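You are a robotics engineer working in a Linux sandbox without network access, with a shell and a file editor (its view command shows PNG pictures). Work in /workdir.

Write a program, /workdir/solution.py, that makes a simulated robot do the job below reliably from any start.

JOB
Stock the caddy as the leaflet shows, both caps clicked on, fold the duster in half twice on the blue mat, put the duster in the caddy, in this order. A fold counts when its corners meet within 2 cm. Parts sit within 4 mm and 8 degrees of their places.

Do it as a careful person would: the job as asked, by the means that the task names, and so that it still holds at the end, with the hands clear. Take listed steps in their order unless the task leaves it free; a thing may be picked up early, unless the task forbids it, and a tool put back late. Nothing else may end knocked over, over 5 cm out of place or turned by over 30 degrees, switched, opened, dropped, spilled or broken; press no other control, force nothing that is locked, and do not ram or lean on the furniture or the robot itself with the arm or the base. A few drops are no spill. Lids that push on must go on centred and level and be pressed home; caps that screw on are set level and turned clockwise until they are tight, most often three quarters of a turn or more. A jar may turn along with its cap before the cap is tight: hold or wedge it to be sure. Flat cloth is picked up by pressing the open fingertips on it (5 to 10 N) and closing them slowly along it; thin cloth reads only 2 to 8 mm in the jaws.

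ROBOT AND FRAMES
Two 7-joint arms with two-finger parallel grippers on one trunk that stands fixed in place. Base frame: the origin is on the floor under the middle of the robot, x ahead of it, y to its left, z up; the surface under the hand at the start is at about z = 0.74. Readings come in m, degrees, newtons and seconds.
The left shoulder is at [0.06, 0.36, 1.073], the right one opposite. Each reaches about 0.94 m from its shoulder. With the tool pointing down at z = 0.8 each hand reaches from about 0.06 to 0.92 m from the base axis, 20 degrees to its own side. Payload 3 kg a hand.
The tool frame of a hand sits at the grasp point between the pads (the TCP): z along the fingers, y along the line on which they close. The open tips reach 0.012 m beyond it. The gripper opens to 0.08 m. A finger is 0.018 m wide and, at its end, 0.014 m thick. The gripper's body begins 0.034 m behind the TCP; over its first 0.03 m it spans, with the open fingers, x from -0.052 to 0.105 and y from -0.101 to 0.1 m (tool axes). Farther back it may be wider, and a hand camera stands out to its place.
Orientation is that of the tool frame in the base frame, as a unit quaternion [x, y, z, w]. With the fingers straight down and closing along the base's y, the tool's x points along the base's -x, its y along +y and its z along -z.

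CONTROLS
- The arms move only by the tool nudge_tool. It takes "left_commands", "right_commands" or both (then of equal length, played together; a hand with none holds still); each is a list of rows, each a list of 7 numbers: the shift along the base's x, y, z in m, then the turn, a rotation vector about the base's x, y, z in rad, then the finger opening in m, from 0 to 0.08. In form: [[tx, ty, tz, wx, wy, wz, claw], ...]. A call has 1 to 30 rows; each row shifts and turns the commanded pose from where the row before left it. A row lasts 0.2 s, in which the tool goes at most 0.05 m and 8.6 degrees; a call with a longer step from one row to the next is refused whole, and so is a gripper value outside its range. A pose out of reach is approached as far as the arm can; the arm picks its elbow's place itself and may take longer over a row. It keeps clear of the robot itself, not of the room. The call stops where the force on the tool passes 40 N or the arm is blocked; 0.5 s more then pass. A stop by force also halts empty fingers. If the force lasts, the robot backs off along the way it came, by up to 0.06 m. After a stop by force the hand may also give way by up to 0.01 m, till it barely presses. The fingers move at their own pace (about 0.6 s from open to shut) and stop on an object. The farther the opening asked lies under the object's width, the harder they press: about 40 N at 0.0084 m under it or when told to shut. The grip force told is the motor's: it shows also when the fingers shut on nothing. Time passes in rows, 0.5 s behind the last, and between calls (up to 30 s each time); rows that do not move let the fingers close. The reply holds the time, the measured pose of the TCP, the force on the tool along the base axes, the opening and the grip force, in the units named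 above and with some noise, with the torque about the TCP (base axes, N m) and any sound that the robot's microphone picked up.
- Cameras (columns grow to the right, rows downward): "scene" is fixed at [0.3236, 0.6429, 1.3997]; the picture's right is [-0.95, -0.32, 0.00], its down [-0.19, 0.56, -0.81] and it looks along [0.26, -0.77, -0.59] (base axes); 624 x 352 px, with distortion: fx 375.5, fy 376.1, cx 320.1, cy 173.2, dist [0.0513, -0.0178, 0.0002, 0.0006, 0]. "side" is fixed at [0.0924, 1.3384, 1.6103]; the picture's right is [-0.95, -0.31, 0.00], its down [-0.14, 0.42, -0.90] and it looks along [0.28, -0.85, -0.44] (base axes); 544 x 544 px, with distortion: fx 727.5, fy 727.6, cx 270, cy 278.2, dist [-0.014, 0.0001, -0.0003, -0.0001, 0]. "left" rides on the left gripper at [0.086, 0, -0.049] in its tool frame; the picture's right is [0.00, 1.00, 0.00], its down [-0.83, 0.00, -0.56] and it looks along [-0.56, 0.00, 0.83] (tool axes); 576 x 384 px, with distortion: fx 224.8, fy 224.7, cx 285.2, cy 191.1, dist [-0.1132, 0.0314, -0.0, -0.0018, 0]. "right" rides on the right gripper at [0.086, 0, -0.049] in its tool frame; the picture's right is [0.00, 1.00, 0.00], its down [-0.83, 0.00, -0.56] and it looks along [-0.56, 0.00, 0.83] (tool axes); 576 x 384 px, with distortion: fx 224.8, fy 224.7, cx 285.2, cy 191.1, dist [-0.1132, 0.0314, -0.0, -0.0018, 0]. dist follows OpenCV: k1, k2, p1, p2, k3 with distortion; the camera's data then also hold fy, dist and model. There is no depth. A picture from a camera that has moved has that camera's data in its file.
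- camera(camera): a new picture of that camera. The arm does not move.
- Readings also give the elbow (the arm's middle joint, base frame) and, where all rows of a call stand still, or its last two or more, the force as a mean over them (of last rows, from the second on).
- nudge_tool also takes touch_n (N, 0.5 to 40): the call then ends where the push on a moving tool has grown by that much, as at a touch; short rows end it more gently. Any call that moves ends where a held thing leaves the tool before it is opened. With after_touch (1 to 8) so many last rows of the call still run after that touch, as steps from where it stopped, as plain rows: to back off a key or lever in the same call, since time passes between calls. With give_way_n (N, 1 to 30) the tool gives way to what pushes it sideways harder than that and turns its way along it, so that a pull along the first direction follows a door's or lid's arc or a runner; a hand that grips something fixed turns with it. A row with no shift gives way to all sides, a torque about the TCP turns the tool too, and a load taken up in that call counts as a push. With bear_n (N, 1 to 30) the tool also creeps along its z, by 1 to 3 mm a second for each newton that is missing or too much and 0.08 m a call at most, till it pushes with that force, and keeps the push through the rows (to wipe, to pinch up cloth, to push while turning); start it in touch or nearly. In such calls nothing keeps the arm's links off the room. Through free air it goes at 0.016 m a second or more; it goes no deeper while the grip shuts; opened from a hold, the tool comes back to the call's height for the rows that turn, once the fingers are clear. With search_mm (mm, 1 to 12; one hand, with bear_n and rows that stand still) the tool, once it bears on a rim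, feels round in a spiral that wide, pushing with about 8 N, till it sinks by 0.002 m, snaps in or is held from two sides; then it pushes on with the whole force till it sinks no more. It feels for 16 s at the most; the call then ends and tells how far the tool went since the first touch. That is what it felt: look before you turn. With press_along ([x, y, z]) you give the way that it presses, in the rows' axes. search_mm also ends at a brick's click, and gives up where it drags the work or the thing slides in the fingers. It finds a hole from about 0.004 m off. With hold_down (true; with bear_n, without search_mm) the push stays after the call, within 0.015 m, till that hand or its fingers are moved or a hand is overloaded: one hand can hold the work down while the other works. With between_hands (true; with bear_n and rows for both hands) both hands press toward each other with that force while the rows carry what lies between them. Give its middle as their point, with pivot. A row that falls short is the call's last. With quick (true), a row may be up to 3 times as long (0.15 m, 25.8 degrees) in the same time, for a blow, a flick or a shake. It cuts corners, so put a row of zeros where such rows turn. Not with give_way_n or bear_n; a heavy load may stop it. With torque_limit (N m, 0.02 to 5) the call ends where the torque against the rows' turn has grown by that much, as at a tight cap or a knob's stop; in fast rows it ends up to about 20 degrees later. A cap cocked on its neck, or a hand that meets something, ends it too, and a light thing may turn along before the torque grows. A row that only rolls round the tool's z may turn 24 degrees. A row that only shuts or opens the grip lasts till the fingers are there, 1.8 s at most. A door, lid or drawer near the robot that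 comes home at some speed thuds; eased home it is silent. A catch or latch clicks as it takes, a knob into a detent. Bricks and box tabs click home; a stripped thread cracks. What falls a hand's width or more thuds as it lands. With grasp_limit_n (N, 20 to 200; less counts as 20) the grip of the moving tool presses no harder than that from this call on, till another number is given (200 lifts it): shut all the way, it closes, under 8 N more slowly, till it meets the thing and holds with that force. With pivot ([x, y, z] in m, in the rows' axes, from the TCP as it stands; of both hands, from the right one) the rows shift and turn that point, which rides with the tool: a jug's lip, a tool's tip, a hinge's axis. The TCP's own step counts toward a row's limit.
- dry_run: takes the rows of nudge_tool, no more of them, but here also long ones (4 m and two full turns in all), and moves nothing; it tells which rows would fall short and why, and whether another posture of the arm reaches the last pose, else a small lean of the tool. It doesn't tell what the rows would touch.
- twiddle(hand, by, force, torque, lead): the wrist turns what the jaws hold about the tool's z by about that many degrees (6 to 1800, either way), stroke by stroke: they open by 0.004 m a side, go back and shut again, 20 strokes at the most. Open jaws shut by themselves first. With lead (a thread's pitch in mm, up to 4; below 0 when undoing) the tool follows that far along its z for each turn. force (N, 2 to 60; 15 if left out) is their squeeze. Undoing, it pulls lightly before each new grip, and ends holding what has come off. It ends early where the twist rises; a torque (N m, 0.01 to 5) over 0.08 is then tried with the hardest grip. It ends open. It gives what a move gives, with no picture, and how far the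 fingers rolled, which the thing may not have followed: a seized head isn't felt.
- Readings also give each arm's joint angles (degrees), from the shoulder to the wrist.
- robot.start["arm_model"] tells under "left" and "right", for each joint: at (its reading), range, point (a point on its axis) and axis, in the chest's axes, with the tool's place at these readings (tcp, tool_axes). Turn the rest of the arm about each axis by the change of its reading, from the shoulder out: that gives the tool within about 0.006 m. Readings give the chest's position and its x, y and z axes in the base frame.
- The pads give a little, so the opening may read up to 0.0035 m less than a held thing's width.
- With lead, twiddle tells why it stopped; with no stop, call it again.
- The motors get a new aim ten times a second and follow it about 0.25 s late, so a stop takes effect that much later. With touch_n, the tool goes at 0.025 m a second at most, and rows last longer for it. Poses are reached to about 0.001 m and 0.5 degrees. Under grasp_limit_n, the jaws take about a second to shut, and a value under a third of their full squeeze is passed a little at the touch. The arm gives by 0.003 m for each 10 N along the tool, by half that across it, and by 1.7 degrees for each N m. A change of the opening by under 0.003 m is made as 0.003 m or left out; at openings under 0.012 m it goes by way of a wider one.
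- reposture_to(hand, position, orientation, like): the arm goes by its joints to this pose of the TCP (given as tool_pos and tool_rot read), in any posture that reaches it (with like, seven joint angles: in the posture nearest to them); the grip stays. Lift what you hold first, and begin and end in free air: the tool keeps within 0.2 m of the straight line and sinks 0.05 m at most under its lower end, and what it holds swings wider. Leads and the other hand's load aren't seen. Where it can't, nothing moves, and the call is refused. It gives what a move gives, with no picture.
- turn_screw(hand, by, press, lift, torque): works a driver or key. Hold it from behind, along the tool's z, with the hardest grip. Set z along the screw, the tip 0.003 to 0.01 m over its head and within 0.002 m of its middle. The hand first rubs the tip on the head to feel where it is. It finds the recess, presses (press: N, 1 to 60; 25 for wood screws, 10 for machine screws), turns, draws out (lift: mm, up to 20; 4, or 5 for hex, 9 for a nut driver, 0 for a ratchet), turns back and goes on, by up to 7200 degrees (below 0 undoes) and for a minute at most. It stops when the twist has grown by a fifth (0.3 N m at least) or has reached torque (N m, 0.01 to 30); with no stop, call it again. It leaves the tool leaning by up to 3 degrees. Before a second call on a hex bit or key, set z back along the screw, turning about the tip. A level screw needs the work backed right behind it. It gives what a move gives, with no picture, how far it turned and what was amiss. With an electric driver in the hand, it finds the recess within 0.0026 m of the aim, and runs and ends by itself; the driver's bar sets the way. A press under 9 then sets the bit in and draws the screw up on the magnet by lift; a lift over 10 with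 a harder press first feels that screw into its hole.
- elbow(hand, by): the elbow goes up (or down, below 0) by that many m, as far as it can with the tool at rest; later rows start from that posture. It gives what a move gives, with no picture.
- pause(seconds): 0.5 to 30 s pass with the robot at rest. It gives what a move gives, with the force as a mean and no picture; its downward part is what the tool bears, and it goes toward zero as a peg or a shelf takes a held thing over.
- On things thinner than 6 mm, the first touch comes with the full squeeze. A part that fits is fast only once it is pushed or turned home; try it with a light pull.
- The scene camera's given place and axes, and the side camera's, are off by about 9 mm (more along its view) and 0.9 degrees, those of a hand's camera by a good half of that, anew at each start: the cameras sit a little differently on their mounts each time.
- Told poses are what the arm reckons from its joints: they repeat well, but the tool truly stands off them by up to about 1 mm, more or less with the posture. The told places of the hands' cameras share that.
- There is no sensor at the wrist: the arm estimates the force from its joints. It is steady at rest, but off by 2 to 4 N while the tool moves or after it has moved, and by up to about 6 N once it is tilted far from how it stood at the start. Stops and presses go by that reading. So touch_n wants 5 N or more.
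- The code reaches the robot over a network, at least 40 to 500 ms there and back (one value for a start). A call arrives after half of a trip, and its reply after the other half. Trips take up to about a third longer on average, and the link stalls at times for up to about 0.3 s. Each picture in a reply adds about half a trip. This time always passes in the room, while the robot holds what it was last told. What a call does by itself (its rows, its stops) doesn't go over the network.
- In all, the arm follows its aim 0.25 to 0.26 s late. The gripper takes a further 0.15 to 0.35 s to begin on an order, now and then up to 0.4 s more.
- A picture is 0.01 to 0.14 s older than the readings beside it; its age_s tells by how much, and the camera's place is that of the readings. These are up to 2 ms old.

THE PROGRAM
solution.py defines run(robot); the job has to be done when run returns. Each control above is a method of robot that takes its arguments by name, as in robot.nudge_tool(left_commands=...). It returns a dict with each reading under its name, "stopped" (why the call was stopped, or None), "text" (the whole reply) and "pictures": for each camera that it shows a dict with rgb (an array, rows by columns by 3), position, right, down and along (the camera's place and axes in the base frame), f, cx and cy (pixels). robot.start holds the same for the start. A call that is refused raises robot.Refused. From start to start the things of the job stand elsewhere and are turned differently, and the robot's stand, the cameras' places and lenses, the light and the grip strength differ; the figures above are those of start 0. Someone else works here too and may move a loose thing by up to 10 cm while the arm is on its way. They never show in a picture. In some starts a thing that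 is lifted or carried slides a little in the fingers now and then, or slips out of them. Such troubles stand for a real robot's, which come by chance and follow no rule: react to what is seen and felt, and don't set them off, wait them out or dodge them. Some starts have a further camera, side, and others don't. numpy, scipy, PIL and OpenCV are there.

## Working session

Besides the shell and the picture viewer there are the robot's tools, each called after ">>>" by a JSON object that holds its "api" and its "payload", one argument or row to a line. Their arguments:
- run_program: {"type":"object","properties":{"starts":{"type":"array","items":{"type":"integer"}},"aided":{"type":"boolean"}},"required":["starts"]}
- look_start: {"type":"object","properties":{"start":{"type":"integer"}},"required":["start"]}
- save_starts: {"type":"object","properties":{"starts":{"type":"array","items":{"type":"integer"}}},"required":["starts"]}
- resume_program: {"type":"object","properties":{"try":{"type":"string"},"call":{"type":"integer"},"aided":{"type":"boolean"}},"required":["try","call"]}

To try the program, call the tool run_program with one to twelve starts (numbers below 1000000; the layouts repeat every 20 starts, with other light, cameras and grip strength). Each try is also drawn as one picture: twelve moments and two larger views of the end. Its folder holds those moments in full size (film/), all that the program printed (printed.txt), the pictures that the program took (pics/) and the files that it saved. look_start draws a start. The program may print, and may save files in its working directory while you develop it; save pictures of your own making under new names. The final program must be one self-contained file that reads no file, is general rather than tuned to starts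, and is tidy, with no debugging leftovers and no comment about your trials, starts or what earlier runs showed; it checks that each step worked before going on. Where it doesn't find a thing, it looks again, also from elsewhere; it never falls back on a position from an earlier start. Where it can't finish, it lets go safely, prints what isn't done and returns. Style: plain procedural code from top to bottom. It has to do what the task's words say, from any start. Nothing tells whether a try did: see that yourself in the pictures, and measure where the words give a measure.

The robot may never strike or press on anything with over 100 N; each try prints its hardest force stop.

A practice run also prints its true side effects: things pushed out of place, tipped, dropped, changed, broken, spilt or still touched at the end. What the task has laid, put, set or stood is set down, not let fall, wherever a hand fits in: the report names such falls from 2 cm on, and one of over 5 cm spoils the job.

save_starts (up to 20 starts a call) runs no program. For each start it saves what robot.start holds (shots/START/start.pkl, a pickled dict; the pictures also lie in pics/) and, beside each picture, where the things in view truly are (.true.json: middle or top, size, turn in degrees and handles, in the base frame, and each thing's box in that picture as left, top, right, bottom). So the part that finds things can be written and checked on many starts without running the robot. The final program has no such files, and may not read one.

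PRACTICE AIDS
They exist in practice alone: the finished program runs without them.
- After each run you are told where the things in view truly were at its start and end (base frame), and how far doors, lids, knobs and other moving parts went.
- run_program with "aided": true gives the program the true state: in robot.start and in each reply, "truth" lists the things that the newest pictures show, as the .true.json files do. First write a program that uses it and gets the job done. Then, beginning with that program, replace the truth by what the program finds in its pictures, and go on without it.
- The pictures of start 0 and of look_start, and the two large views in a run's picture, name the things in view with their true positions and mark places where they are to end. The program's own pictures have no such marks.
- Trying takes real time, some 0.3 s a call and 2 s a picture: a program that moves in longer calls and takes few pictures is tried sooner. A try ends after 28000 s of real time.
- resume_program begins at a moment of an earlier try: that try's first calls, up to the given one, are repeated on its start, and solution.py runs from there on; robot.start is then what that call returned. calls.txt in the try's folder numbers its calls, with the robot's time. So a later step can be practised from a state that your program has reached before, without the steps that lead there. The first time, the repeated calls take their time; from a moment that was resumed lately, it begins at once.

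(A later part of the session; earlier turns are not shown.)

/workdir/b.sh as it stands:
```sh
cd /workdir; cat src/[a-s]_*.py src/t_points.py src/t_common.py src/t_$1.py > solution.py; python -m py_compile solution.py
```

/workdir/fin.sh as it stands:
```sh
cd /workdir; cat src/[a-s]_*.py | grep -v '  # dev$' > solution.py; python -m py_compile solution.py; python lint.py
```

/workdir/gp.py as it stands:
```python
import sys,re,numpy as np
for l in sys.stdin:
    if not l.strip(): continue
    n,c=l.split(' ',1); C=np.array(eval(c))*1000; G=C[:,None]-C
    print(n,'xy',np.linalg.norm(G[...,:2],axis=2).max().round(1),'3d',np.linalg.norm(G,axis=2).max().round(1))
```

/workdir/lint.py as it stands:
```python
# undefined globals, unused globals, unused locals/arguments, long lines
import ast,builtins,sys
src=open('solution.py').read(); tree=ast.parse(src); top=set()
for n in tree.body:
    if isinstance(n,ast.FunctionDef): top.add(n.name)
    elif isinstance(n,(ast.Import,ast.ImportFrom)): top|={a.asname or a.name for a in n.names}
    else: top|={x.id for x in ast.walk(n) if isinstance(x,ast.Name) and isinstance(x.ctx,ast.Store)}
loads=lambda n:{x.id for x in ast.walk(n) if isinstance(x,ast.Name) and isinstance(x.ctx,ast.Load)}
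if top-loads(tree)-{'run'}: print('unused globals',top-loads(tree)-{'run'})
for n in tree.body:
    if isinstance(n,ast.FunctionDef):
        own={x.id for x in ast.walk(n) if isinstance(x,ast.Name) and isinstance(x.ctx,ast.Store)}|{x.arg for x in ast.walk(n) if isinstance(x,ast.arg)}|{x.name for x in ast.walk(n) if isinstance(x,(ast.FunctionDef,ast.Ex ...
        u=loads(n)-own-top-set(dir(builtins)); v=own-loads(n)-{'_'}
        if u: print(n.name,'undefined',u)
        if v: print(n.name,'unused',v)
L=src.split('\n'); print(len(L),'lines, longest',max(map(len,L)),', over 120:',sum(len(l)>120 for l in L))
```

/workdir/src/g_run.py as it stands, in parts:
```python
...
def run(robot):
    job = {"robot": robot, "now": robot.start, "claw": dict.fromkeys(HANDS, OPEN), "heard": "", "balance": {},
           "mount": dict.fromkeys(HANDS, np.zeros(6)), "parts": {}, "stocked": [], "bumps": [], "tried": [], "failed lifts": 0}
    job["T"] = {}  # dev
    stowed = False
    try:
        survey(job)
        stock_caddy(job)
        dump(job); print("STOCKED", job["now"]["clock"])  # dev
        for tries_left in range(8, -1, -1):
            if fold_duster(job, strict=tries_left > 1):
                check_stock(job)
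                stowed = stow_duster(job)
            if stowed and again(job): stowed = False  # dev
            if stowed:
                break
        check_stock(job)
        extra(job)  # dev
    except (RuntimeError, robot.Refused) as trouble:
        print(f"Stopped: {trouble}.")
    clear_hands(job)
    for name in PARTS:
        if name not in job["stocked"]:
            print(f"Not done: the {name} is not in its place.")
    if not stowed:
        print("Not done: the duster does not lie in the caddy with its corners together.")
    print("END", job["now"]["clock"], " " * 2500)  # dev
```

>>> {"api": "run_program", "payload": {
  "starts": [520,521,522,523,524,525,526,527,528,529]
}}

```text
start 520: the program ran to its end; ended at 5143 s after 2006 calls; force stops 2, the hardest at 40 N; side effects: none; picture: runs/095_start520/film.png
truly, at the start (base frame, m): screen spray middle [0.549, -0.174, 0.788], turned -157.0 degrees; swab tube middle [0.684, -0.127, 0.775], turned -128.0 degrees; dusting brush middle [0.543, -0.12, 0.777], turned 13.0 degrees; key cleaner middle [0.614, -0.233, 0.78], turned -129.0 degrees; spray cap middle [0.63, -0.159, 0.753], turned -90.0 degrees; tube cap middle [0.447, -0.2, 0.748], turned 142.0 degrees; duster middle [0.535, -0.015, 0.761], its own corners [[0.499, -0.024, 0.741], [0.554, -0.107, 0.741], [0.501, -0.079, 0.779], [0.604, 0.065, 0.741]], 18% lying open; blue mat top [0.747, -0.158, 0.74], turned -90.0 degrees; caddy top [0.542, -0.386, 0.744], turned -90.0 degrees; caddy middle [0.574, -0.386, 0.752], turned -90.0 degrees; postal box lid flap middle [0.602, 0.3, 0.741], turned to 0.0 degrees (shut 90.0, open 0.0); keyboard middle [0.29, -0.708, 1.044], turned 180.0 degrees; postal box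 lid middle [0.602, 0.397, 0.741], turned to 0.0 degrees (shut 90.0, open 0.0)
truly, at the end (base frame, m): screen spray middle [0.667, -0.319, 0.792], turned -159.0 degrees; swab tube middle [0.667, -0.371, 0.779], turned -134.0 degrees; dusting brush middle [0.666, -0.415, 0.781], turned 3.0 degrees; key cleaner middle [0.666, -0.456, 0.784], turned -129.0 degrees; spray cap middle [0.667, -0.319, 0.831], turned -157.0 degrees; tube cap middle [0.667, -0.371, 0.815], turned 147.0 degrees; duster middle [0.537, -0.374, 0.749], its own corners [[0.47, -0.315, 0.768], [0.474, -0.312, 0.746], [0.472, -0.311, 0.748], [0.498, -0.339, 0.748]], 25% lying open; blue mat top [0.747, -0.158, 0.74], turned -90.0 degrees; caddy top [0.542, -0.385, 0.744], turned -90.0 degrees; caddy middle [0.574, -0.385, 0.752], turned -90.0 degrees; postal box right lid wing middle [0.49, 0.394, 0.741], turned to 0.0 degrees (shut 90.0, open 0.0); postal box right back ear middle [0.48, 0.5, 0.741], turned to 0.0 degrees (shut 90.0, open 0.0); postal box lid middle [0.602, 0.397, 0.741], turned to 0.0 degrees (shut 90.0, open 0.0); postal box back wall middle [0.602, 0.499, 0.741], turned to -0.0 degrees (shut 90.0, open 0.0); postal box lid flap middle [0.602, 0.3, 0.741], turned to 0.0 degrees (shut 90.0, open 0.0); postal box middle [0.602, 0.607, 0.741], turned 180.0 degrees
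truly, parts that move: postal box lid flap turns from 90 (shut) to 0 (open) degrees: 0 at the start, 0 to 0 on the way, 0 at the end; postal box lid turns from 90 (shut) to 0 (open) degrees: 0 at the start, 0 to 0 on the way, 0 at the end; postal box right lid wing turns from 90 (shut) to 0 (open) degrees: 0 at the start, 0 to 0 on the way, 0 at the end; postal box right back ear turns from 90 (shut) to 0 (open) degrees: 0 at the start, 0 to 0 on the way, 0 at the end; postal box back wall turns from 90 (shut) to 0 (open) degrees: -0 at the start, -0 to -0 on the way, -0 at the end; postal box left lid wing turns from 90 (shut) to 0 (open) degrees: 0 at the start, 0 to 0 on the way, 0 at the end; postal box right side turns from 90 (shut) to 0 (open) degrees: 0 at the start, 0 to 0 on the way, 0 at the end; postal box left back ear turns from 90 (shut) to 0 (open) degrees: 0 at the start, 0 to 0 on the way, 0 at the end
Not done: the duster does not lie in the caddy with its corners together.

start 521: the program ran to its end; ended at 1078 s after 449 calls; force stops 0; side effects: none; picture: runs/095_start521/film.png
truly, at the start (base frame, m): screen spray middle [0.753, -0.2, 0.788], turned -52.0 degrees; swab tube middle [0.622, -0.233, 0.775], turned 135.0 degrees; dusting brush middle [0.793, -0.371, 0.777], turned 138.0 degrees; key cleaner middle [0.768, -0.295, 0.78], turned -116.0 degrees; spray cap middle [0.69, -0.203, 0.753], turned 39.0 degrees; tube cap middle [0.583, -0.135, 0.748], turned 86.0 degrees; duster middle [0.605, 0.035, 0.766], its own corners [[0.566, 0.007, 0.741], [0.628, -0.037, 0.741], [0.588, -0.048, 0.756], [0.628, 0.112, 0.741]], 17% lying open; blue mat top [0.747, -0.157, 0.74], turned -90.0 degrees; caddy top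 [0.542, -0.386, 0.744], turned -90.0 degrees; caddy middle [0.574, -0.386, 0.752], turned -90.0 degrees; keyboard middle [0.29, -0.708, 1.044], turned -180.0 degrees; caddy leaflet middle [0.924, -0.058, 0.873], turned -98.0 degrees; postal box lid flap middle [0.602, 0.3, 0.741], turned to 0.0 degrees (shut 90.0, open 0.0)
truly, at the end (base frame, m): screen spray middle [0.667, -0.32, 0.792], turned -39.0 degrees; swab tube middle [0.667, -0.37, 0.779], turned 139.0 degrees; dusting brush middle [0.666, -0.416, 0.781], turned 159.0 degrees; key cleaner middle [0.667, -0.457, 0.784], turned -101.0 degrees; spray cap middle [0.667, -0.32, 0.831], turned 33.0 degrees; tube cap middle [0.667, -0.37, 0.815], turned -151.0 degrees; duster middle [0.547, -0.376, 0.749], its own corners [[0.488, -0.304, 0.746], [0.488, -0.303, 0.751], [0.49, -0.3, 0.752], [0.485, -0.314, 0.751]], 26% lying open; blue mat top [0.747, -0.157, 0.74], turned -90.0 degrees; caddy top [0.542, -0.385, 0.744], turned -90.0 degrees; caddy middle [0.574, -0.385, 0.752], turned -90.0 degrees; postal box right lid wing middle [0.49, 0.394, 0.741], turned to 0.0 degrees (shut 90.0, open 0.0); postal box right back ear middle [0.48, 0.5, 0.741], turned to 0.0 degrees (shut 90.0, open 0.0); postal box lid middle [0.602, 0.397, 0.741], turned to 0.0 degrees (shut 90.0, open 0.0); postal box back wall middle [0.602, 0.499, 0.741], turned to -0.0 degrees (shut 90.0, open 0.0); postal box lid flap middle [0.602, 0.3, 0.741], turned to 0.0 degrees (shut 90.0, open 0.0); postal box right side middle [0.48, 0.607, 0.741], turned to 0.0 degrees (shut 90.0, open 0.0)
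truly, parts that move: postal box lid flap turns from 90 (shut) to 0 (open) degrees: 0 at the start, 0 to 0 on the way, 0 at the end; postal box right lid wing turns from 90 (shut) to 0 (open) degrees: 0 at the start, 0 to 0 on the way, 0 at the end; postal box right back ear turns from 90 (shut) to 0 (open) degrees: 0 at the start, 0 to 0 on the way, 0 at the end; postal box lid turns from 90 (shut) to 0 (open) degrees: 0 at the start, 0 to 0 on the way, 0 at the end; postal box back wall turns from 90 (shut) to 0 (open) degrees: -0 at the start, -0 to -0 on the way, -0 at the end; postal box right side turns from 90 (shut) to 0 (open) degrees: 0 at the start, 0 to 0 on the way, 0 at the end; postal box left lid wing turns from 90 (shut) to 0 (open) degrees: 0 at the start, 0 to 0 on the way, 0 at the end; postal box left back ear turns from 90 (shut) to 0 (open) degrees: 0 at the start, 0 to 0 on the way, 0 at the end

start 522: the program ran to its end; ended at 966 s after 370 calls; force stops 0; side effects: none; picture: runs/095_start522/film.png
truly, at the start (base frame, m): screen spray middle [0.645, -0.112, 0.788], turned -2.0 degrees; swab tube middle [0.859, -0.442, 0.775], turned -165.0 degrees; dusting brush middle [0.79, -0.149, 0.777], turned -145.0 degrees; key cleaner middle [0.836, -0.268, 0.78], turned -106.0 degrees; spray cap middle [0.564, -0.124, 0.753], turned -67.0 degrees; tube cap middle [0.682, -0.165, 0.748], turned -146.0 degrees; duster middle [0.65, 0.013, 0.765], its own corners [[0.609, 0.004, 0.741], [0.631, -0.064, 0.741], [0.585, -0.053, 0.741], [0.716, 0.047, 0.741]], 18% lying open; blue mat top [0.847, -0.158, 0.74], turned -90.0 degrees; caddy top [0.631, -0.347, 0.744], turned -130.0 degrees; caddy middle [0.655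, -0.368, 0.752], turned -130.0 degrees; keyboard middle [0.39, -0.708, 1.044], turned 180.0 degrees; postal box lid flap middle [0.702, 0.3, 0.741], turned to 0.0 degrees (shut 90.0, open 0.0); postal box lid middle [0.702, 0.397, 0.741], turned to 0.0 degrees (shut 90.0, open 0.0); postal box right lid wing middle [0.59, 0.394, 0.741], turned to 0.0 degrees (shut 90.0, open 0.0); caddy leaflet middle [1.004, -0.067, 0.873], turned -100.0 degrees; postal box left lid wing middle [0.814, 0.394, 0.741], turned to 0.0 degrees (shut 90.0, open 0.0)
truly, at the end (base frame, m): screen spray middle [0.768, -0.376, 0.792], turned -12.0 degrees; swab tube middle [0.737, -0.416, 0.779], turned -126.0 degrees; dusting brush middle [0.706, -0.451, 0.781], turned -155.0 degrees; key cleaner middle [0.679, -0.481, 0.784], turned 133.0 degrees; spray cap middle [0.768, -0.376, 0.831], turned -64.0 degrees; tube cap middle [0.737, -0.416, 0.815], turned -146.0 degrees; duster middle [0.629, -0.35, 0.748], its own corners [[0.627, -0.258, 0.746], [0.633, -0.254, 0.747], [0.627, -0.26, 0.756], [0.627, -0.261, 0.745]], 26% lying open; blue mat top [0.847, -0.158, 0.74], turned -90.0 degrees; caddy top [0.631, -0.347, 0.744], turned -130.0 degrees; caddy middle [0.655, -0.368, 0.752], turned -130.0 degrees; postal box right lid wing middle [0.59, 0.394, 0.741], turned to 0.0 degrees (shut 90.0, open 0.0); postal box right back ear middle [0.58, 0.5, 0.741], turned to 0.0 degrees (shut 90.0, open 0.0); postal box lid middle [0.702, 0.397, 0.741], turned to 0.0 degrees (shut 90.0, open 0.0); postal box back wall middle [0.702, 0.499, 0.741], turned to -0.0 degrees (shut 90.0, open 0.0); postal box lid flap middle [0.702, 0.3, 0.741], turned to 0.0 degrees (shut 90.0, open 0.0); postal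 box right side middle [0.58, 0.607, 0.741], turned to 0.0 degrees (shut 90.0, open 0.0)
truly, parts that move: postal box lid flap turns from 90 (shut) to 0 (open) degrees: 0 at the start, 0 to 0 on the way, 0 at the end; postal box lid turns from 90 (shut) to 0 (open) degrees: 0 at the start, 0 to 0 on the way, 0 at the end; postal box right lid wing turns from 90 (shut) to 0 (open) degrees: 0 at the start, 0 to 0 on the way, 0 at the end; postal box left lid wing turns from 90 (shut) to 0 (open) degrees: 0 at the start, 0 to 0 on the way, 0 at the end; postal box right back ear turns from 90 (shut) to 0 (open) degrees: 0 at the start, 0 to 0 on the way, 0 at the end; tool box lid turns from 0 (shut) to 105 (open) degrees: -0 at the start, -0 to -0 on the way, -0 at the end; postal box back wall turns from 90 (shut) to 0 (open) degrees: -0 at the start, -0 to -0 on the way, -0 at the end; postal box right side turns from 90 (shut) to 0 (open) degrees: 0 at the start, 0 to 0 on the way, 0 at the end

start 523: the program ran to its end; ended at 637 s after 283 calls; force stops 0; side effects: none; picture: runs/095_start523/film.png
truly, at the start (base frame, m): screen spray middle [0.723, -0.2, 0.788], turned -55.0 degrees; swab tube middle [0.868, -0.382, 0.775], turned -39.0 degrees; dusting brush middle [0.623, -0.211, 0.777], turned -85.0 degrees; key cleaner middle [0.758, -0.328, 0.78], turned -106.0 degrees; spray cap middle [0.605, -0.152, 0.753], turned 168.0 degrees; tube cap middle [0.56, -0.218, 0.748], turned -87.0 degrees; duster middle [0.589, 0.047, 0.76], its own corners [[0.56, 0.029, 0.741], [0.615, -0.031, 0.741], [0.54, -0.002, 0.757], [0.647, 0.125, 0.748]], 23% lying open; blue mat top [0.747, -0.157, 0.74], turned -90.0 degrees; caddy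 top [0.542, -0.386, 0.744], turned -90.0 degrees; caddy middle [0.574, -0.386, 0.752], turned -90.0 degrees; postal box lid flap middle [0.602, 0.3, 0.741], turned to 0.0 degrees (shut 90.0, open 0.0); keyboard middle [0.29, -0.708, 1.044], turned -180.0 degrees; postal box right lid wing middle [0.49, 0.394, 0.741], turned to 0.0 degrees (shut 90.0, open 0.0); postal box lid middle [0.602, 0.397, 0.741], turned to 0.0 degrees (shut 90.0, open 0.0)
truly, at the end (base frame, m): screen spray middle [0.665, -0.32, 0.792], turned -58.0 degrees; swab tube middle [0.667, -0.37, 0.779], turned 27.0 degrees; dusting brush middle [0.666, -0.415, 0.781], turned 60.0 degrees; key cleaner middle [0.666, -0.457, 0.784], turned -95.0 degrees; spray cap middle [0.665, -0.32, 0.831], turned 165.0 degrees; tube cap middle [0.667, -0.37, 0.815], turned 73.0 degrees; duster middle [0.55, -0.385, 0.748], its own corners [[0.491, -0.316, 0.754], [0.495, -0.308, 0.747], [0.492, -0.311, 0.746], [0.493, -0.316, 0.745]], 27% lying open; blue mat top [0.747, -0.157, 0.74], turned -90.0 degrees; caddy top [0.542, -0.385, 0.744], turned -90.0 degrees; caddy middle [0.574, -0.385, 0.752], turned -90.0 degrees; postal box right lid wing middle [0.49, 0.394, 0.741], turned to 0.0 degrees (shut 90.0, open 0.0); postal box right back ear middle [0.48, 0.5, 0.741], turned to 0.0 degrees (shut 90.0, open 0.0); postal box lid middle [0.602, 0.397, 0.741], turned to 0.0 degrees (shut 90.0, open 0.0); postal box back wall middle [0.602, 0.499, 0.741], turned to -0.0 degrees (shut 90.0, open 0.0); postal box lid flap middle [0.602, 0.3, 0.741], turned to 0.0 degrees (shut 90.0, open 0.0); postal box middle [0.602, 0.607, 0.741], turned -180.0 degrees
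truly, parts that move: postal box lid flap turns from 90 (shut) to 0 (open) degrees: 0 at the start, 0 to 0 on the way, 0 at the end; postal box right lid wing turns from 90 (shut) to 0 (open) degrees: 0 at the start, 0 to 0 on the way, 0 at the end; postal box lid turns from 90 (shut) to 0 (open) degrees: 0 at the start, 0 to 0 on the way, 0 at the end; postal box right back ear turns from 90 (shut) to 0 (open) degrees: 0 at the start, 0 to 0 on the way, 0 at the end; postal box back wall turns from 90 (shut) to 0 (open) degrees: -0 at the start, -0 to -0 on the way, -0 at the end; postal box left lid wing turns from 90 (shut) to 0 (open) degrees: 0 at the start, 0 to 0 on the way, 0 at the end; postal box right side turns from 90 (shut) to 0 (open) degrees: 0 at the start, 0 to 0 on the way, 0 at the end; postal box left back ear turns from 90 (shut) to 0 (open) degrees: 0 at the start, 0 to 0 on the way, 0 at the end

start 524: the program ran to its end; ended at 1002 s after 397 calls; force stops 11, the hardest at 58 N; side effects: none; picture: runs/095_start524/film.png
truly, at the start (base frame, m): screen spray middle [0.437, -0.24, 0.788], turned 23.0 degrees; swab tube middle [0.598, -0.274, 0.775], turned 95.0 degrees; dusting brush middle [0.524, -0.213, 0.777], turned 43.0 degrees; key cleaner middle [0.531, -0.341, 0.78], turned -100.0 degrees; spray cap middle [0.22, -0.231, 0.753], turned -96.0 degrees; duster middle [0.455, 0.002, 0.76], its own corners [[0.42, -0.008, 0.741], [0.476, -0.066, 0.741], [0.437, -0.082, 0.772], [0.509, 0.114, 0.742]], 24% lying open; blue mat top [0.547, -0.157, 0.74], turned -90.0 degrees; caddy top [0.342, -0.386, 0.744], turned -90.0 degrees; caddy middle [0.374, -0.386, 0.752], turned -90.0 degrees; caddy leaflet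 middle [0.755, -0.204, 0.873], turned -96.0 degrees; postal box lid flap middle [0.402, 0.3, 0.741], turned to 0.0 degrees (shut 90.0, open 0.0)
truly, at the end (base frame, m): screen spray middle [0.467, -0.319, 0.792], turned -16.0 degrees; swab tube middle [0.466, -0.37, 0.779], turned 152.0 degrees; dusting brush middle [0.466, -0.416, 0.781], turned -170.0 degrees; key cleaner middle [0.467, -0.457, 0.784], turned 179.0 degrees; spray cap middle [0.467, -0.319, 0.831], turned -99.0 degrees; tube cap middle [0.466, -0.37, 0.815], turned -27.0 degrees; duster middle [0.312, 0.132, 0.757], its own corners [[0.272, 0.21, 0.741], [0.414, 0.197, 0.741], [0.282, 0.213, 0.741], [0.354, 0.067, 0.763]], 25% lying open; blue mat top [0.547, -0.157, 0.74], turned -90.0 degrees; caddy top [0.342, -0.385, 0.744], turned -90.0 degrees; postal box lid middle [0.402, 0.397, 0.741], turned to 0.0 degrees (shut 90.0, open 0.0); postal box left lid wing middle [0.514, 0.394, 0.741], turned to 0.0 degrees (shut 90.0, open 0.0); postal box back wall middle [0.402, 0.499, 0.741], turned to -0.0 degrees (shut 90.0, open 0.0); postal box left back ear middle [0.524, 0.5, 0.741], turned to 0.0 degrees (shut 90.0, open 0.0); postal box lid flap middle [0.402, 0.3, 0.741], turned to 0.0 degrees (shut 90.0, open 0.0); postal box right lid wing middle [0.29, 0.394, 0.741], turned to 0.0 degrees (shut 90.0, open 0.0); postal box right back ear middle [0.28, 0.5, 0.741], turned to 0.0 degrees (shut 90.0, open 0.0)
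truly, parts that move: postal box lid flap turns from 90 (shut) to 0 (open) degrees: 0 at the start, 0 to 0 on the way, 0 at the end; postal box lid turns from 90 (shut) to 0 (open) degrees: 0 at the start, 0 to 0 on the way, 0 at the end; postal box left lid wing turns from 90 (shut) to 0 (open) degrees: 0 at the start, 0 to 0 on the way, 0 at the end; postal box right lid wing turns from 90 (shut) to 0 (open) degrees: 0 at the start, 0 to 0 on the way, 0 at the end; postal box back wall turns from 90 (shut) to 0 (open) degrees: -0 at the start, -0 to -0 on the way, -0 at the end; postal box left back ear turns from 90 (shut) to 0 (open) degrees: 0 at the start, 0 to 0 on the way, 0 at the end; postal box right back ear turns from 90 (shut) to 0 (open) degrees: 0 at the start, 0 to 0 on the way, 0 at the end
Stopped: the duster cannot be lifted.
Not done: the duster does not lie in the caddy with its corners together.

start 525: the program ran to its end; ended at 1162 s after 476 calls; force stops 0; side effects: none; picture: runs/095_start525/film.png
truly, at the start (base frame, m): screen spray middle [0.819, -0.482, 0.788], turned -98.0 degrees; swab tube middle [0.695, -0.198, 0.775], turned 139.0 degrees; dusting brush middle [0.663, -0.335, 0.777], turned 90.0 degrees; key cleaner middle [0.749, -0.282, 0.78], turned -85.0 degrees; spray cap middle [0.652, -0.29, 0.753], turned -135.0 degrees; tube cap middle [0.475, -0.269, 0.748], turned -12.0 degrees; duster middle [0.547, -0.052, 0.767], its own corners [[0.5, -0.048, 0.742], [0.496, -0.127, 0.741], [0.484, -0.119, 0.741], [0.578, 0.054, 0.741]], 18% lying open; blue mat top [0.747, -0.207, 0.74], turned -90.0 degrees; caddy top [0.561, -0.468, 0.744], turned -89.0 degrees; keyboard middle [0.29,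 -0.758, 1.044], turned -180.0 degrees; caddy middle [0.593, -0.468, 0.752], turned -89.0 degrees; caddy leaflet middle [0.876, -0.169, 0.873], turned -90.0 degrees; postal box lid flap middle [0.602, 0.25, 0.741], turned to 0.0 degrees (shut 90.0, open 0.0)
truly, at the end (base frame, m): screen spray middle [0.686, -0.4, 0.792], turned -100.0 degrees; swab tube middle [0.686, -0.452, 0.779], turned 140.0 degrees; dusting brush middle [0.685, -0.498, 0.781], turned 151.0 degrees; key cleaner middle [0.685, -0.538, 0.784], turned -25.0 degrees; spray cap middle [0.686, -0.4, 0.831], turned -138.0 degrees; tube cap middle [0.686, -0.452, 0.815], turned -2.0 degrees; duster middle [0.565, -0.46, 0.749], its own corners [[0.5, -0.395, 0.746], [0.5, -0.397, 0.749], [0.504, -0.387, 0.758], [0.501, -0.398, 0.753]], 25% lying open; blue mat top [0.747, -0.207, 0.74], turned -90.0 degrees; caddy top [0.561, -0.468, 0.744], turned -89.0 degrees; caddy middle [0.593, -0.468, 0.752], turned -89.0 degrees; postal box right lid wing middle [0.49, 0.344, 0.741], turned to 0.0 degrees (shut 90.0, open 0.0); postal box right back ear middle [0.48, 0.45, 0.741], turned to 0.0 degrees (shut 90.0, open 0.0); postal box lid middle [0.602, 0.347, 0.741], turned to 0.0 degrees (shut 90.0, open 0.0); postal box back wall middle [0.602, 0.449, 0.741], turned to -0.0 degrees (shut 90.0, open 0.0); postal box lid flap middle [0.602, 0.25, 0.741], turned to 0.0 degrees (shut 90.0, open 0.0); postal box right side middle [0.48, 0.557, 0.741], turned to 0.0 degrees (shut 90.0, open 0.0)
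truly, parts that move: postal box lid flap turns from 90 (shut) to 0 (open) degrees: 0 at the start, 0 to 0 on the way, 0 at the end; postal box right lid wing turns from 90 (shut) to 0 (open) degrees: 0 at the start, 0 to 0 on the way, 0 at the end; postal box right back ear turns from 90 (shut) to 0 (open) degrees: 0 at the start, 0 to 0 on the way, 0 at the end; postal box lid turns from 90 (shut) to 0 (open) degrees: 0 at the start, 0 to 0 on the way, 0 at the end; postal box back wall turns from 90 (shut) to 0 (open) degrees: -0 at the start, -0 to -0 on the way, -0 at the end; postal box right side turns from 90 (shut) to 0 (open) degrees: 0 at the start, 0 to 0 on the way, 0 at the end; postal box left lid wing turns from 90 (shut) to 0 (open) degrees: 0 at the start, 0 to 0 on the way, 0 at the end; postal box left back ear turns from 90 (shut) to 0 (open) degrees: 0 at the start, 0 to 0 on the way, 0 at the end

start 526: the program ran to its end; ended at 663 s after 295 calls; force stops 0; side effects: none; picture: runs/095_start526/film.png
truly, at the start (base frame, m): screen spray middle [0.63, -0.144, 0.788], turned 158.0 degrees; swab tube middle [0.754, -0.235, 0.775], turned -166.0 degrees; dusting brush middle [0.777, -0.17, 0.777], turned -19.0 degrees; key cleaner middle [0.8, -0.255, 0.78], turned -94.0 degrees; spray cap middle [0.517, -0.117, 0.753], turned -142.0 degrees; tube cap middle [0.531, -0.169, 0.748], turned -62.0 degrees; duster middle [0.715, -0.009, 0.764], its own corners [[0.678, -0.031, 0.741], [0.734, -0.084, 0.741], [0.723, -0.106, 0.768], [0.758, 0.078, 0.741]], 20% lying open; blue mat top [0.797, -0.157, 0.74], turned -90.0 degrees; caddy top [0.592, -0.386, 0.744], turned -90.0 degrees; caddy middle [0.624, -0.386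, 0.752], turned -90.0 degrees; keyboard middle [0.34, -0.708, 1.044], turned -180.0 degrees; postal box lid flap middle [0.652, 0.3, 0.741], turned to 0.0 degrees (shut 90.0, open 0.0); postal box right lid wing middle [0.54, 0.394, 0.741], turned to 0.0 degrees (shut 90.0, open 0.0)
truly, at the end (base frame, m): screen spray middle [0.717, -0.32, 0.792], turned 155.0 degrees; swab tube middle [0.717, -0.37, 0.779], turned -106.0 degrees; dusting brush middle [0.717, -0.416, 0.781], turned -1.0 degrees; key cleaner middle [0.716, -0.458, 0.784], turned -14.0 degrees; spray cap middle [0.717, -0.32, 0.831], turned -109.0 degrees; tube cap middle [0.717, -0.37, 0.815], turned -55.0 degrees; duster middle [0.591, -0.38, 0.749], its own corners [[0.527, -0.318, 0.75], [0.531, -0.308, 0.754], [0.53, -0.312, 0.745], [0.527, -0.316, 0.745]], 25% lying open; blue mat top [0.797, -0.157, 0.74], turned -90.0 degrees; caddy top [0.592, -0.385, 0.744], turned -90.0 degrees; caddy middle [0.624, -0.385, 0.752], turned -90.0 degrees; postal box right lid wing middle [0.54, 0.394, 0.741], turned to 0.0 degrees (shut 90.0, open 0.0); postal box right back ear middle [0.53, 0.5, 0.741], turned to 0.0 degrees (shut 90.0, open 0.0); postal box lid middle [0.652, 0.397, 0.741], turned to 0.0 degrees (shut 90.0, open 0.0); postal box back wall middle [0.652, 0.499, 0.741], turned to -0.0 degrees (shut 90.0, open 0.0); postal box lid flap middle [0.652, 0.3, 0.741], turned to 0.0 degrees (shut 90.0, open 0.0); postal box right side middle [0.53, 0.607, 0.741], turned to 0.0 degrees (shut 90.0, open 0.0)
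truly, parts that move: postal box lid flap turns from 90 (shut) to 0 (open) degrees: 0 at the start, 0 to 0 on the way, 0 at the end; postal box right lid wing turns from 90 (shut) to 0 (open) degrees: 0 at the start, 0 to 0 on the way, 0 at the end; postal box right back ear turns from 90 (shut) to 0 (open) degrees: 0 at the start, 0 to 0 on the way, 0 at the end; postal box lid turns from 90 (shut) to 0 (open) degrees: 0 at the start, 0 to 0 on the way, 0 at the end; postal box back wall turns from 90 (shut) to 0 (open) degrees: -0 at the start, -0 to -0 on the way, -0 at the end; postal box right side turns from 90 (shut) to 0 (open) degrees: 0 at the start, 0 to 0 on the way, 0 at the end; postal box left lid wing turns from 90 (shut) to 0 (open) degrees: 0 at the start, 0 to 0 on the way, 0 at the end; postal box left back ear turns from 90 (shut) to 0 (open) degrees: 0 at the start, 0 to 0 on the way, 0 at the end

start 527: the program ran to its end; ended at 1241 s after 505 calls; force stops 0; side effects: none; picture: runs/095_start527/film.png
truly, at the start (base frame, m): screen spray middle [0.763, -0.359, 0.788], turned -55.0 degrees; swab tube middle [0.66, -0.232, 0.775], turned 79.0 degrees; dusting brush middle [0.809, -0.509, 0.777], turned 51.0 degrees; key cleaner middle [0.811, -0.426, 0.78], turned -109.0 degrees; spray cap middle [0.602, -0.262, 0.753], turned -36.0 degrees; tube cap middle [0.724, -0.271, 0.748], turned -45.0 degrees; duster middle [0.55, -0.064, 0.759], its own corners [[0.517, -0.094, 0.741], [0.597, -0.125, 0.741], [0.531, -0.134, 0.785], [0.576, 0.036, 0.741]], 18% lying open; blue mat top [0.747, -0.258, 0.74], turned -90.0 degrees; caddy top [0.542, -0.486, 0.744], turned -90.0 degrees; caddy middle [0.574, -0.486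, 0.752], turned -90.0 degrees; postal box lid flap middle [0.602, 0.2, 0.741], turned to 0.0 degrees (shut 90.0, open 0.0); keyboard middle [0.29, -0.808, 1.044], turned -180.0 degrees; postal box lid middle [0.602, 0.297, 0.741], turned to 0.0 degrees (shut 90.0, open 0.0); postal box right lid wing middle [0.49, 0.294, 0.741], turned to 0.0 degrees (shut 90.0, open 0.0); postal box left lid wing middle [0.714, 0.294, 0.741], turned to 0.0 degrees (shut 90.0, open 0.0)
truly, at the end (base frame, m): screen spray middle [0.667, -0.42, 0.792], turned -61.0 degrees; swab tube middle [0.667, -0.47, 0.779], turned 56.0 degrees; dusting brush middle [0.666, -0.516, 0.781], turned 70.0 degrees; key cleaner middle [0.666, -0.558, 0.784], turned -62.0 degrees; spray cap middle [0.667, -0.42, 0.831], turned -36.0 degrees; tube cap middle [0.667, -0.47, 0.815], turned -31.0 degrees; duster middle [0.54, -0.488, 0.749], its own corners [[0.479, -0.424, 0.749], [0.472, -0.424, 0.75], [0.472, -0.424, 0.752], [0.48, -0.421, 0.747]], 25% lying open; blue mat top [0.747, -0.258, 0.74], turned -90.0 degrees; caddy top [0.542, -0.485, 0.744], turned -90.0 degrees; caddy middle [0.574, -0.485, 0.752], turned -90.0 degrees; postal box right back ear middle [0.48, 0.4, 0.741], turned to 0.0 degrees (shut 90.0, open 0.0); postal box right lid wing middle [0.49, 0.294, 0.741], turned to 0.0 degrees (shut 90.0, open 0.0); postal box back wall middle [0.602, 0.399, 0.741], turned to -0.0 degrees (shut 90.0, open 0.0); postal box right side middle [0.48, 0.507, 0.741], turned to 0.0 degrees (shut 90.0, open 0.0); postal box lid middle [0.602, 0.297, 0.741], turned to 0.0 degrees (shut 90.0, open 0.0); postal box middle [0.602, 0.507, 0.741], turned -180.0 degrees
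truly, parts that move: postal box lid flap turns from 90 (shut) to 0 (open) degrees: 0 at the start, 0 to 0 on the way, 0 at the end; postal box lid turns from 90 (shut) to 0 (open) degrees: 0 at the start, 0 to 0 on the way, 0 at the end; postal box right lid wing turns from 90 (shut) to 0 (open) degrees: 0 at the start, 0 to 0 on the way, 0 at the end; postal box left lid wing turns from 90 (shut) to 0 (open) degrees: 0 at the start, 0 to 0 on the way, 0 at the end; postal box right back ear turns from 90 (shut) to 0 (open) degrees: 0 at the start, 0 to 0 on the way, 0 at the end; postal box right side turns from 90 (shut) to 0 (open) degrees: 0 at the start, 0 to 0 on the way, 0 at the end; postal box back wall turns from 90 (shut) to 0 (open) degrees: -0 at the start, -0 to -0 on the way, -0 at the end; postal box left back ear turns from 90 (shut) to 0 (open) degrees: 0 at the start, 0 to 0 on the way, 0 at the end

start 528: the program ran to its end; ended at 758 s after 311 calls; force stops 0; side effects: none; picture: runs/095_start528/film.png
truly, at the start (base frame, m): screen spray middle [0.484, -0.179, 0.788], turned 106.0 degrees; swab tube middle [0.786, -0.459, 0.775], turned -138.0 degrees; dusting brush middle [0.734, -0.191, 0.777], turned 115.0 degrees; key cleaner middle [0.781, -0.252, 0.78], turned -81.0 degrees; spray cap middle [0.508, -0.259, 0.753], turned -116.0 degrees; tube cap middle [0.581, -0.21, 0.748], turned -85.0 degrees; duster middle [0.533, -0.033, 0.758], its own corners [[0.505, -0.061, 0.741], [0.575, -0.081, 0.741], [0.521, -0.103, 0.778], [0.525, 0.072, 0.743]], 19% lying open; blue mat top [0.747, -0.207, 0.74], turned -90.0 degrees; caddy top [0.542, -0.436, 0.744], turned -90.0 degrees; caddy middle [0.574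, -0.436, 0.752], turned -90.0 degrees; postal box lid flap middle [0.602, 0.25, 0.741], turned to 0.0 degrees (shut 90.0, open 0.0); keyboard middle [0.29, -0.758, 1.044], turned -180.0 degrees; postal box lid middle [0.602, 0.347, 0.741], turned to 0.0 degrees (shut 90.0, open 0.0); postal box right lid wing middle [0.49, 0.344, 0.741], turned to 0.0 degrees (shut 90.0, open 0.0); postal box left lid wing middle [0.714, 0.344, 0.741], turned to 0.0 degrees (shut 90.0, open 0.0)
truly, at the end (base frame, m): screen spray middle [0.667, -0.37, 0.792], turned 96.0 degrees; swab tube middle [0.666, -0.42, 0.779], turned -134.0 degrees; dusting brush middle [0.667, -0.465, 0.781], turned -141.0 degrees; key cleaner middle [0.665, -0.507, 0.784], turned -163.0 degrees; spray cap middle [0.667, -0.37, 0.831], turned -115.0 degrees; tube cap middle [0.666, -0.42, 0.815], turned -75.0 degrees; duster middle [0.541, -0.428, 0.749], its own corners [[0.478, -0.353, 0.751], [0.475, -0.365, 0.747], [0.477, -0.366, 0.745], [0.475, -0.366, 0.751]], 26% lying open; blue mat top [0.747, -0.207, 0.74], turned -90.0 degrees; caddy top [0.542, -0.435, 0.744], turned -90.0 degrees; caddy middle [0.574, -0.435, 0.752], turned -90.0 degrees; postal box right lid wing middle [0.49, 0.344, 0.741], turned to 0.0 degrees (shut 90.0, open 0.0); postal box right back ear middle [0.48, 0.45, 0.741], turned to 0.0 degrees (shut 90.0, open 0.0); postal box lid middle [0.602, 0.347, 0.741], turned to 0.0 degrees (shut 90.0, open 0.0); postal box back wall middle [0.602, 0.449, 0.741], turned to -0.0 degrees (shut 90.0, open 0.0); postal box lid flap middle [0.602, 0.25, 0.741], turned to 0.0 degrees (shut 90.0, open 0.0); postal box right side middle [0.48, 0.557, 0.741], turned to 0.0 degrees (shut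 90.0, open 0.0)
truly, parts that move: postal box lid flap turns from 90 (shut) to 0 (open) degrees: 0 at the start, 0 to 0 on the way, 0 at the end; postal box lid turns from 90 (shut) to 0 (open) degrees: 0 at the start, 0 to 0 on the way, 0 at the end; postal box right lid wing turns from 90 (shut) to 0 (open) degrees: 0 at the start, 0 to 0 on the way, 0 at the end; postal box left lid wing turns from 90 (shut) to 0 (open) degrees: 0 at the start, 0 to 0 on the way, 0 at the end; postal box right back ear turns from 90 (shut) to 0 (open) degrees: 0 at the start, 0 to 0 on the way, 0 at the end; postal box back wall turns from 90 (shut) to 0 (open) degrees: -0 at the start, -0 to -0 on the way, -0 at the end; postal box right side turns from 90 (shut) to 0 (open) degrees: 0 at the start, 0 to 0 on the way, 0 at the end; postal box left back ear turns from 90 (shut) to 0 (open) degrees: 0 at the start, 0 to 0 on the way, 0 at the end

start 529: the program ran to its end; ended at 918 s after 390 calls; force stops 0; side effects: none; picture: runs/095_start529/film.png
truly, at the start (base frame, m): screen spray middle [0.732, -0.237, 0.788], turned 84.0 degrees; swab tube middle [0.839, -0.24, 0.775], turned 143.0 degrees; dusting brush middle [0.601, -0.166, 0.777], turned -44.0 degrees; key cleaner middle [0.761, -0.296, 0.78], turned -63.0 degrees; spray cap middle [0.674, -0.256, 0.753], turned 139.0 degrees; tube cap middle [0.583, -0.232, 0.748], turned -80.0 degrees; duster middle [0.637, -0.011, 0.759], its own corners [[0.583, -0.021, 0.741], [0.643, -0.083, 0.741], [0.684, -0.11, 0.752], [0.697, 0.096, 0.741]], 32% lying open; blue mat top [0.797, -0.207, 0.74], turned -90.0 degrees; caddy top [0.592, -0.436, 0.744], turned -90.0 degrees; postal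 box lid flap middle [0.652, 0.25, 0.741], turned to 0.0 degrees (shut 90.0, open 0.0); keyboard middle [0.34, -0.758, 1.044], turned -180.0 degrees; caddy middle [0.624, -0.436, 0.752], turned -90.0 degrees; postal box lid middle [0.652, 0.347, 0.741], turned to 0.0 degrees (shut 90.0, open 0.0)
truly, at the end (base frame, m): screen spray middle [0.717, -0.369, 0.792], turned 81.0 degrees; swab tube middle [0.717, -0.421, 0.779], turned -125.0 degrees; dusting brush middle [0.715, -0.465, 0.781], turned -20.0 degrees; key cleaner middle [0.717, -0.508, 0.784], turned 10.0 degrees; spray cap middle [0.717, -0.369, 0.831], turned 137.0 degrees; tube cap middle [0.717, -0.421, 0.815], turned -44.0 degrees; duster middle [0.585, -0.424, 0.749], its own corners [[0.52, -0.359, 0.746], [0.519, -0.362, 0.745], [0.517, -0.368, 0.751], [0.522, -0.353, 0.745]], 26% lying open; blue mat top [0.797, -0.207, 0.74], turned -90.0 degrees; caddy top [0.592, -0.435, 0.744], turned -90.0 degrees; caddy middle [0.624, -0.435, 0.752], turned -90.0 degrees; postal box right lid wing middle [0.54, 0.344, 0.741], turned to 0.0 degrees (shut 90.0, open 0.0); postal box right back ear middle [0.53, 0.45, 0.741], turned to 0.0 degrees (shut 90.0, open 0.0); postal box lid middle [0.652, 0.347, 0.741], turned to 0.0 degrees (shut 90.0, open 0.0); postal box back wall middle [0.652, 0.449, 0.741], turned to -0.0 degrees (shut 90.0, open 0.0); postal box lid flap middle [0.652, 0.25, 0.741], turned to 0.0 degrees (shut 90.0, open 0.0); postal box right side middle [0.53, 0.557, 0.741], turned to 0.0 degrees (shut 90.0, open 0.0)
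truly, parts that move: postal box lid flap turns from 90 (shut) to 0 (open) degrees: 0 at the start, 0 to 0 on the way, 0 at the end; postal box lid turns from 90 (shut) to 0 (open) degrees: 0 at the start, 0 to 0 on the way, 0 at the end; postal box right lid wing turns from 90 (shut) to 0 (open) degrees: 0 at the start, 0 to 0 on the way, 0 at the end; postal box right back ear turns from 90 (shut) to 0 (open) degrees: 0 at the start, 0 to 0 on the way, 0 at the end; postal box back wall turns from 90 (shut) to 0 (open) degrees: -0 at the start, -0 to -0 on the way, -0 at the end; postal box right side turns from 90 (shut) to 0 (open) degrees: 0 at the start, 0 to 0 on the way, 0 at the end; postal box left lid wing turns from 90 (shut) to 0 (open) degrees: 0 at the start, 0 to 0 on the way, 0 at the end; postal box left back ear turns from 90 (shut) to 0 (open) degrees: 0 at the start, 0 to 0 on the way, 0 at the end
```

```bash
cd /workdir; python gp.py <<'EOF'
521 [[0.488, -0.304, 0.746], [0.488, -0.303, 0.751], [0.49, -0.3, 0.752], [0.485, -0.314, 0.751]]
522 [[0.627, -0.258, 0.746], [0.633, -0.254, 0.747], [0.627, -0.26, 0.756], [0.627, -0.261, 0.745]]
523 [[0.491, -0.316, 0.754], [0.495, -0.308, 0.747], [0.492, -0.311, 0.746], [0.493, -0.316, 0.745]]
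525 [[0.5, -0.395, 0.746], [0.5, -0.397, 0.749], [0.504, -0.387, 0.758], [0.501, -0.398, 0.753]]
526 [[0.527, -0.318, 0.75], [0.531, -0.308, 0.754], [0.53, -0.312, 0.745], [0.527, -0.316, 0.745]]
527 [[0.479, -0.424, 0.749], [0.472, -0.424, 0.75], [0.472, -0.424, 0.752], [0.48, -0.421, 0.747]]
528 [[0.478, -0.353, 0.751], [0.475, -0.365, 0.747], [0.477, -0.366, 0.745], [0.475, -0.366, 0.751]]
529 [[0.52, -0.359, 0.746], [0.519, -0.362, 0.745], [0.517, -0.368, 0.751], [0.522, -0.353, 0.745]]
520 [[0.47, -0.315, 0.768], [0.474, -0.312, 0.746], [0.472, -0.311, 0.748], [0.498, -0.339, 0.748]]
EOF
ls -l --time-style=full-iso runs/095_start52*/film.png | awk '{print $7,$9}'; sh b.sh all; python ov.py 095_520 110; cp v/a.png v/b.png; python ov.py 095_524 140; sh fin.sh
```

```text
521 xy 14.9 3d 14.9
522 xy 9.2 3d 12.4
523 xy 8.9 3d 11.4
525 xy 11.4 3d 15.0
526 xy 10.8 3d 12.7
527 xy 8.5 3d 9.9
528 xy 13.3 3d 14.4
529 xy 15.8 3d 16.9
520 xy 38.2 3d 42.0
00:00:00.000000000 runs/095_start520/film.png
00:00:00.000000000 runs/095_start521/film.png
00:00:00.000000000 runs/095_start522/film.png
00:00:00.000000000 runs/095_start523/film.png
00:00:00.000000000 runs/095_start524/film.png
00:00:00.000000000 runs/095_start525/film.png
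00:00:00.000000000 runs/095_start526/film.png
00:00:00.000000000 runs/095_start527/film.png
00:00:00.000000000 runs/095_start528/film.png
00:00:00.000000000 runs/095_start529/film.png
1961 lines, longest 143 , over 120: 72
```

View /workdir/v/b.png

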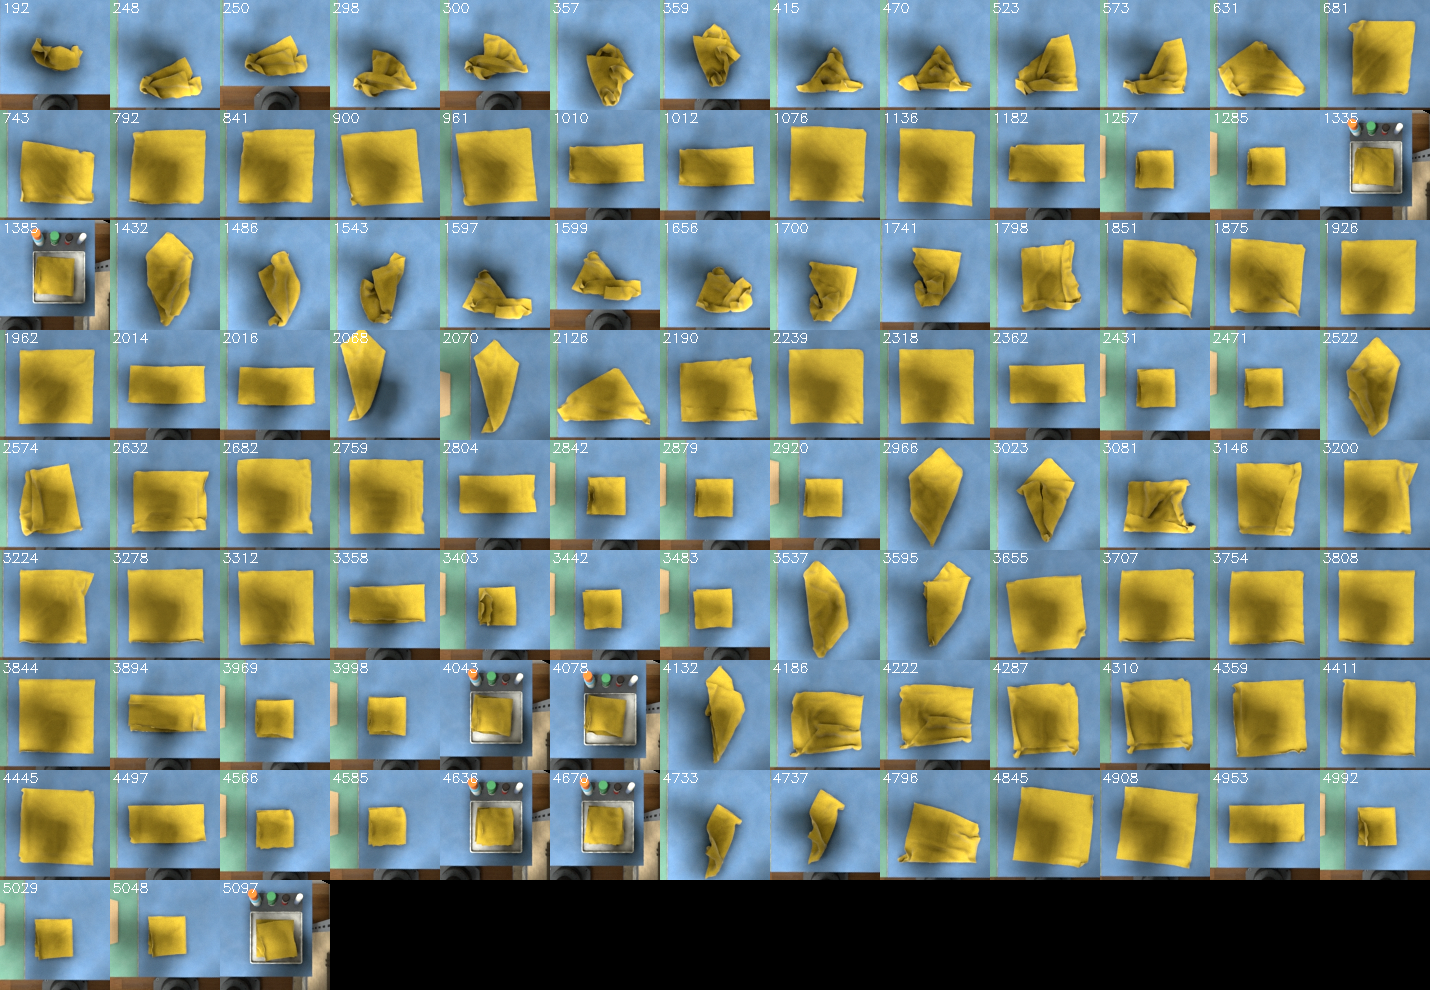

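View /workdir/v/a.png

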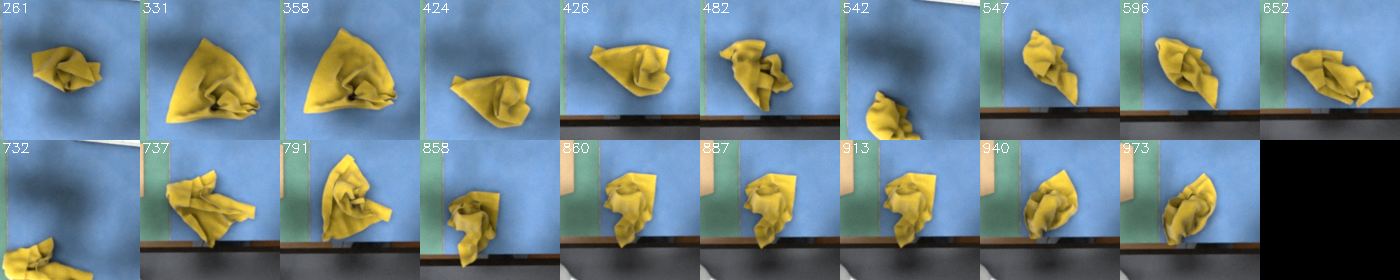

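```bash
cd /workdir && sed -i 's/range(8, -1, -1)/range(13, -1, -1)/' src/g_run.py && sh fin.sh && diff solution.py runs/095_start521/solution.py
```

```text
1961 lines, longest 143 , over 120: 72
1946c1946
<         for tries_left in range(13, -1, -1):
---
>         for tries_left in range(8, -1, -1):
```

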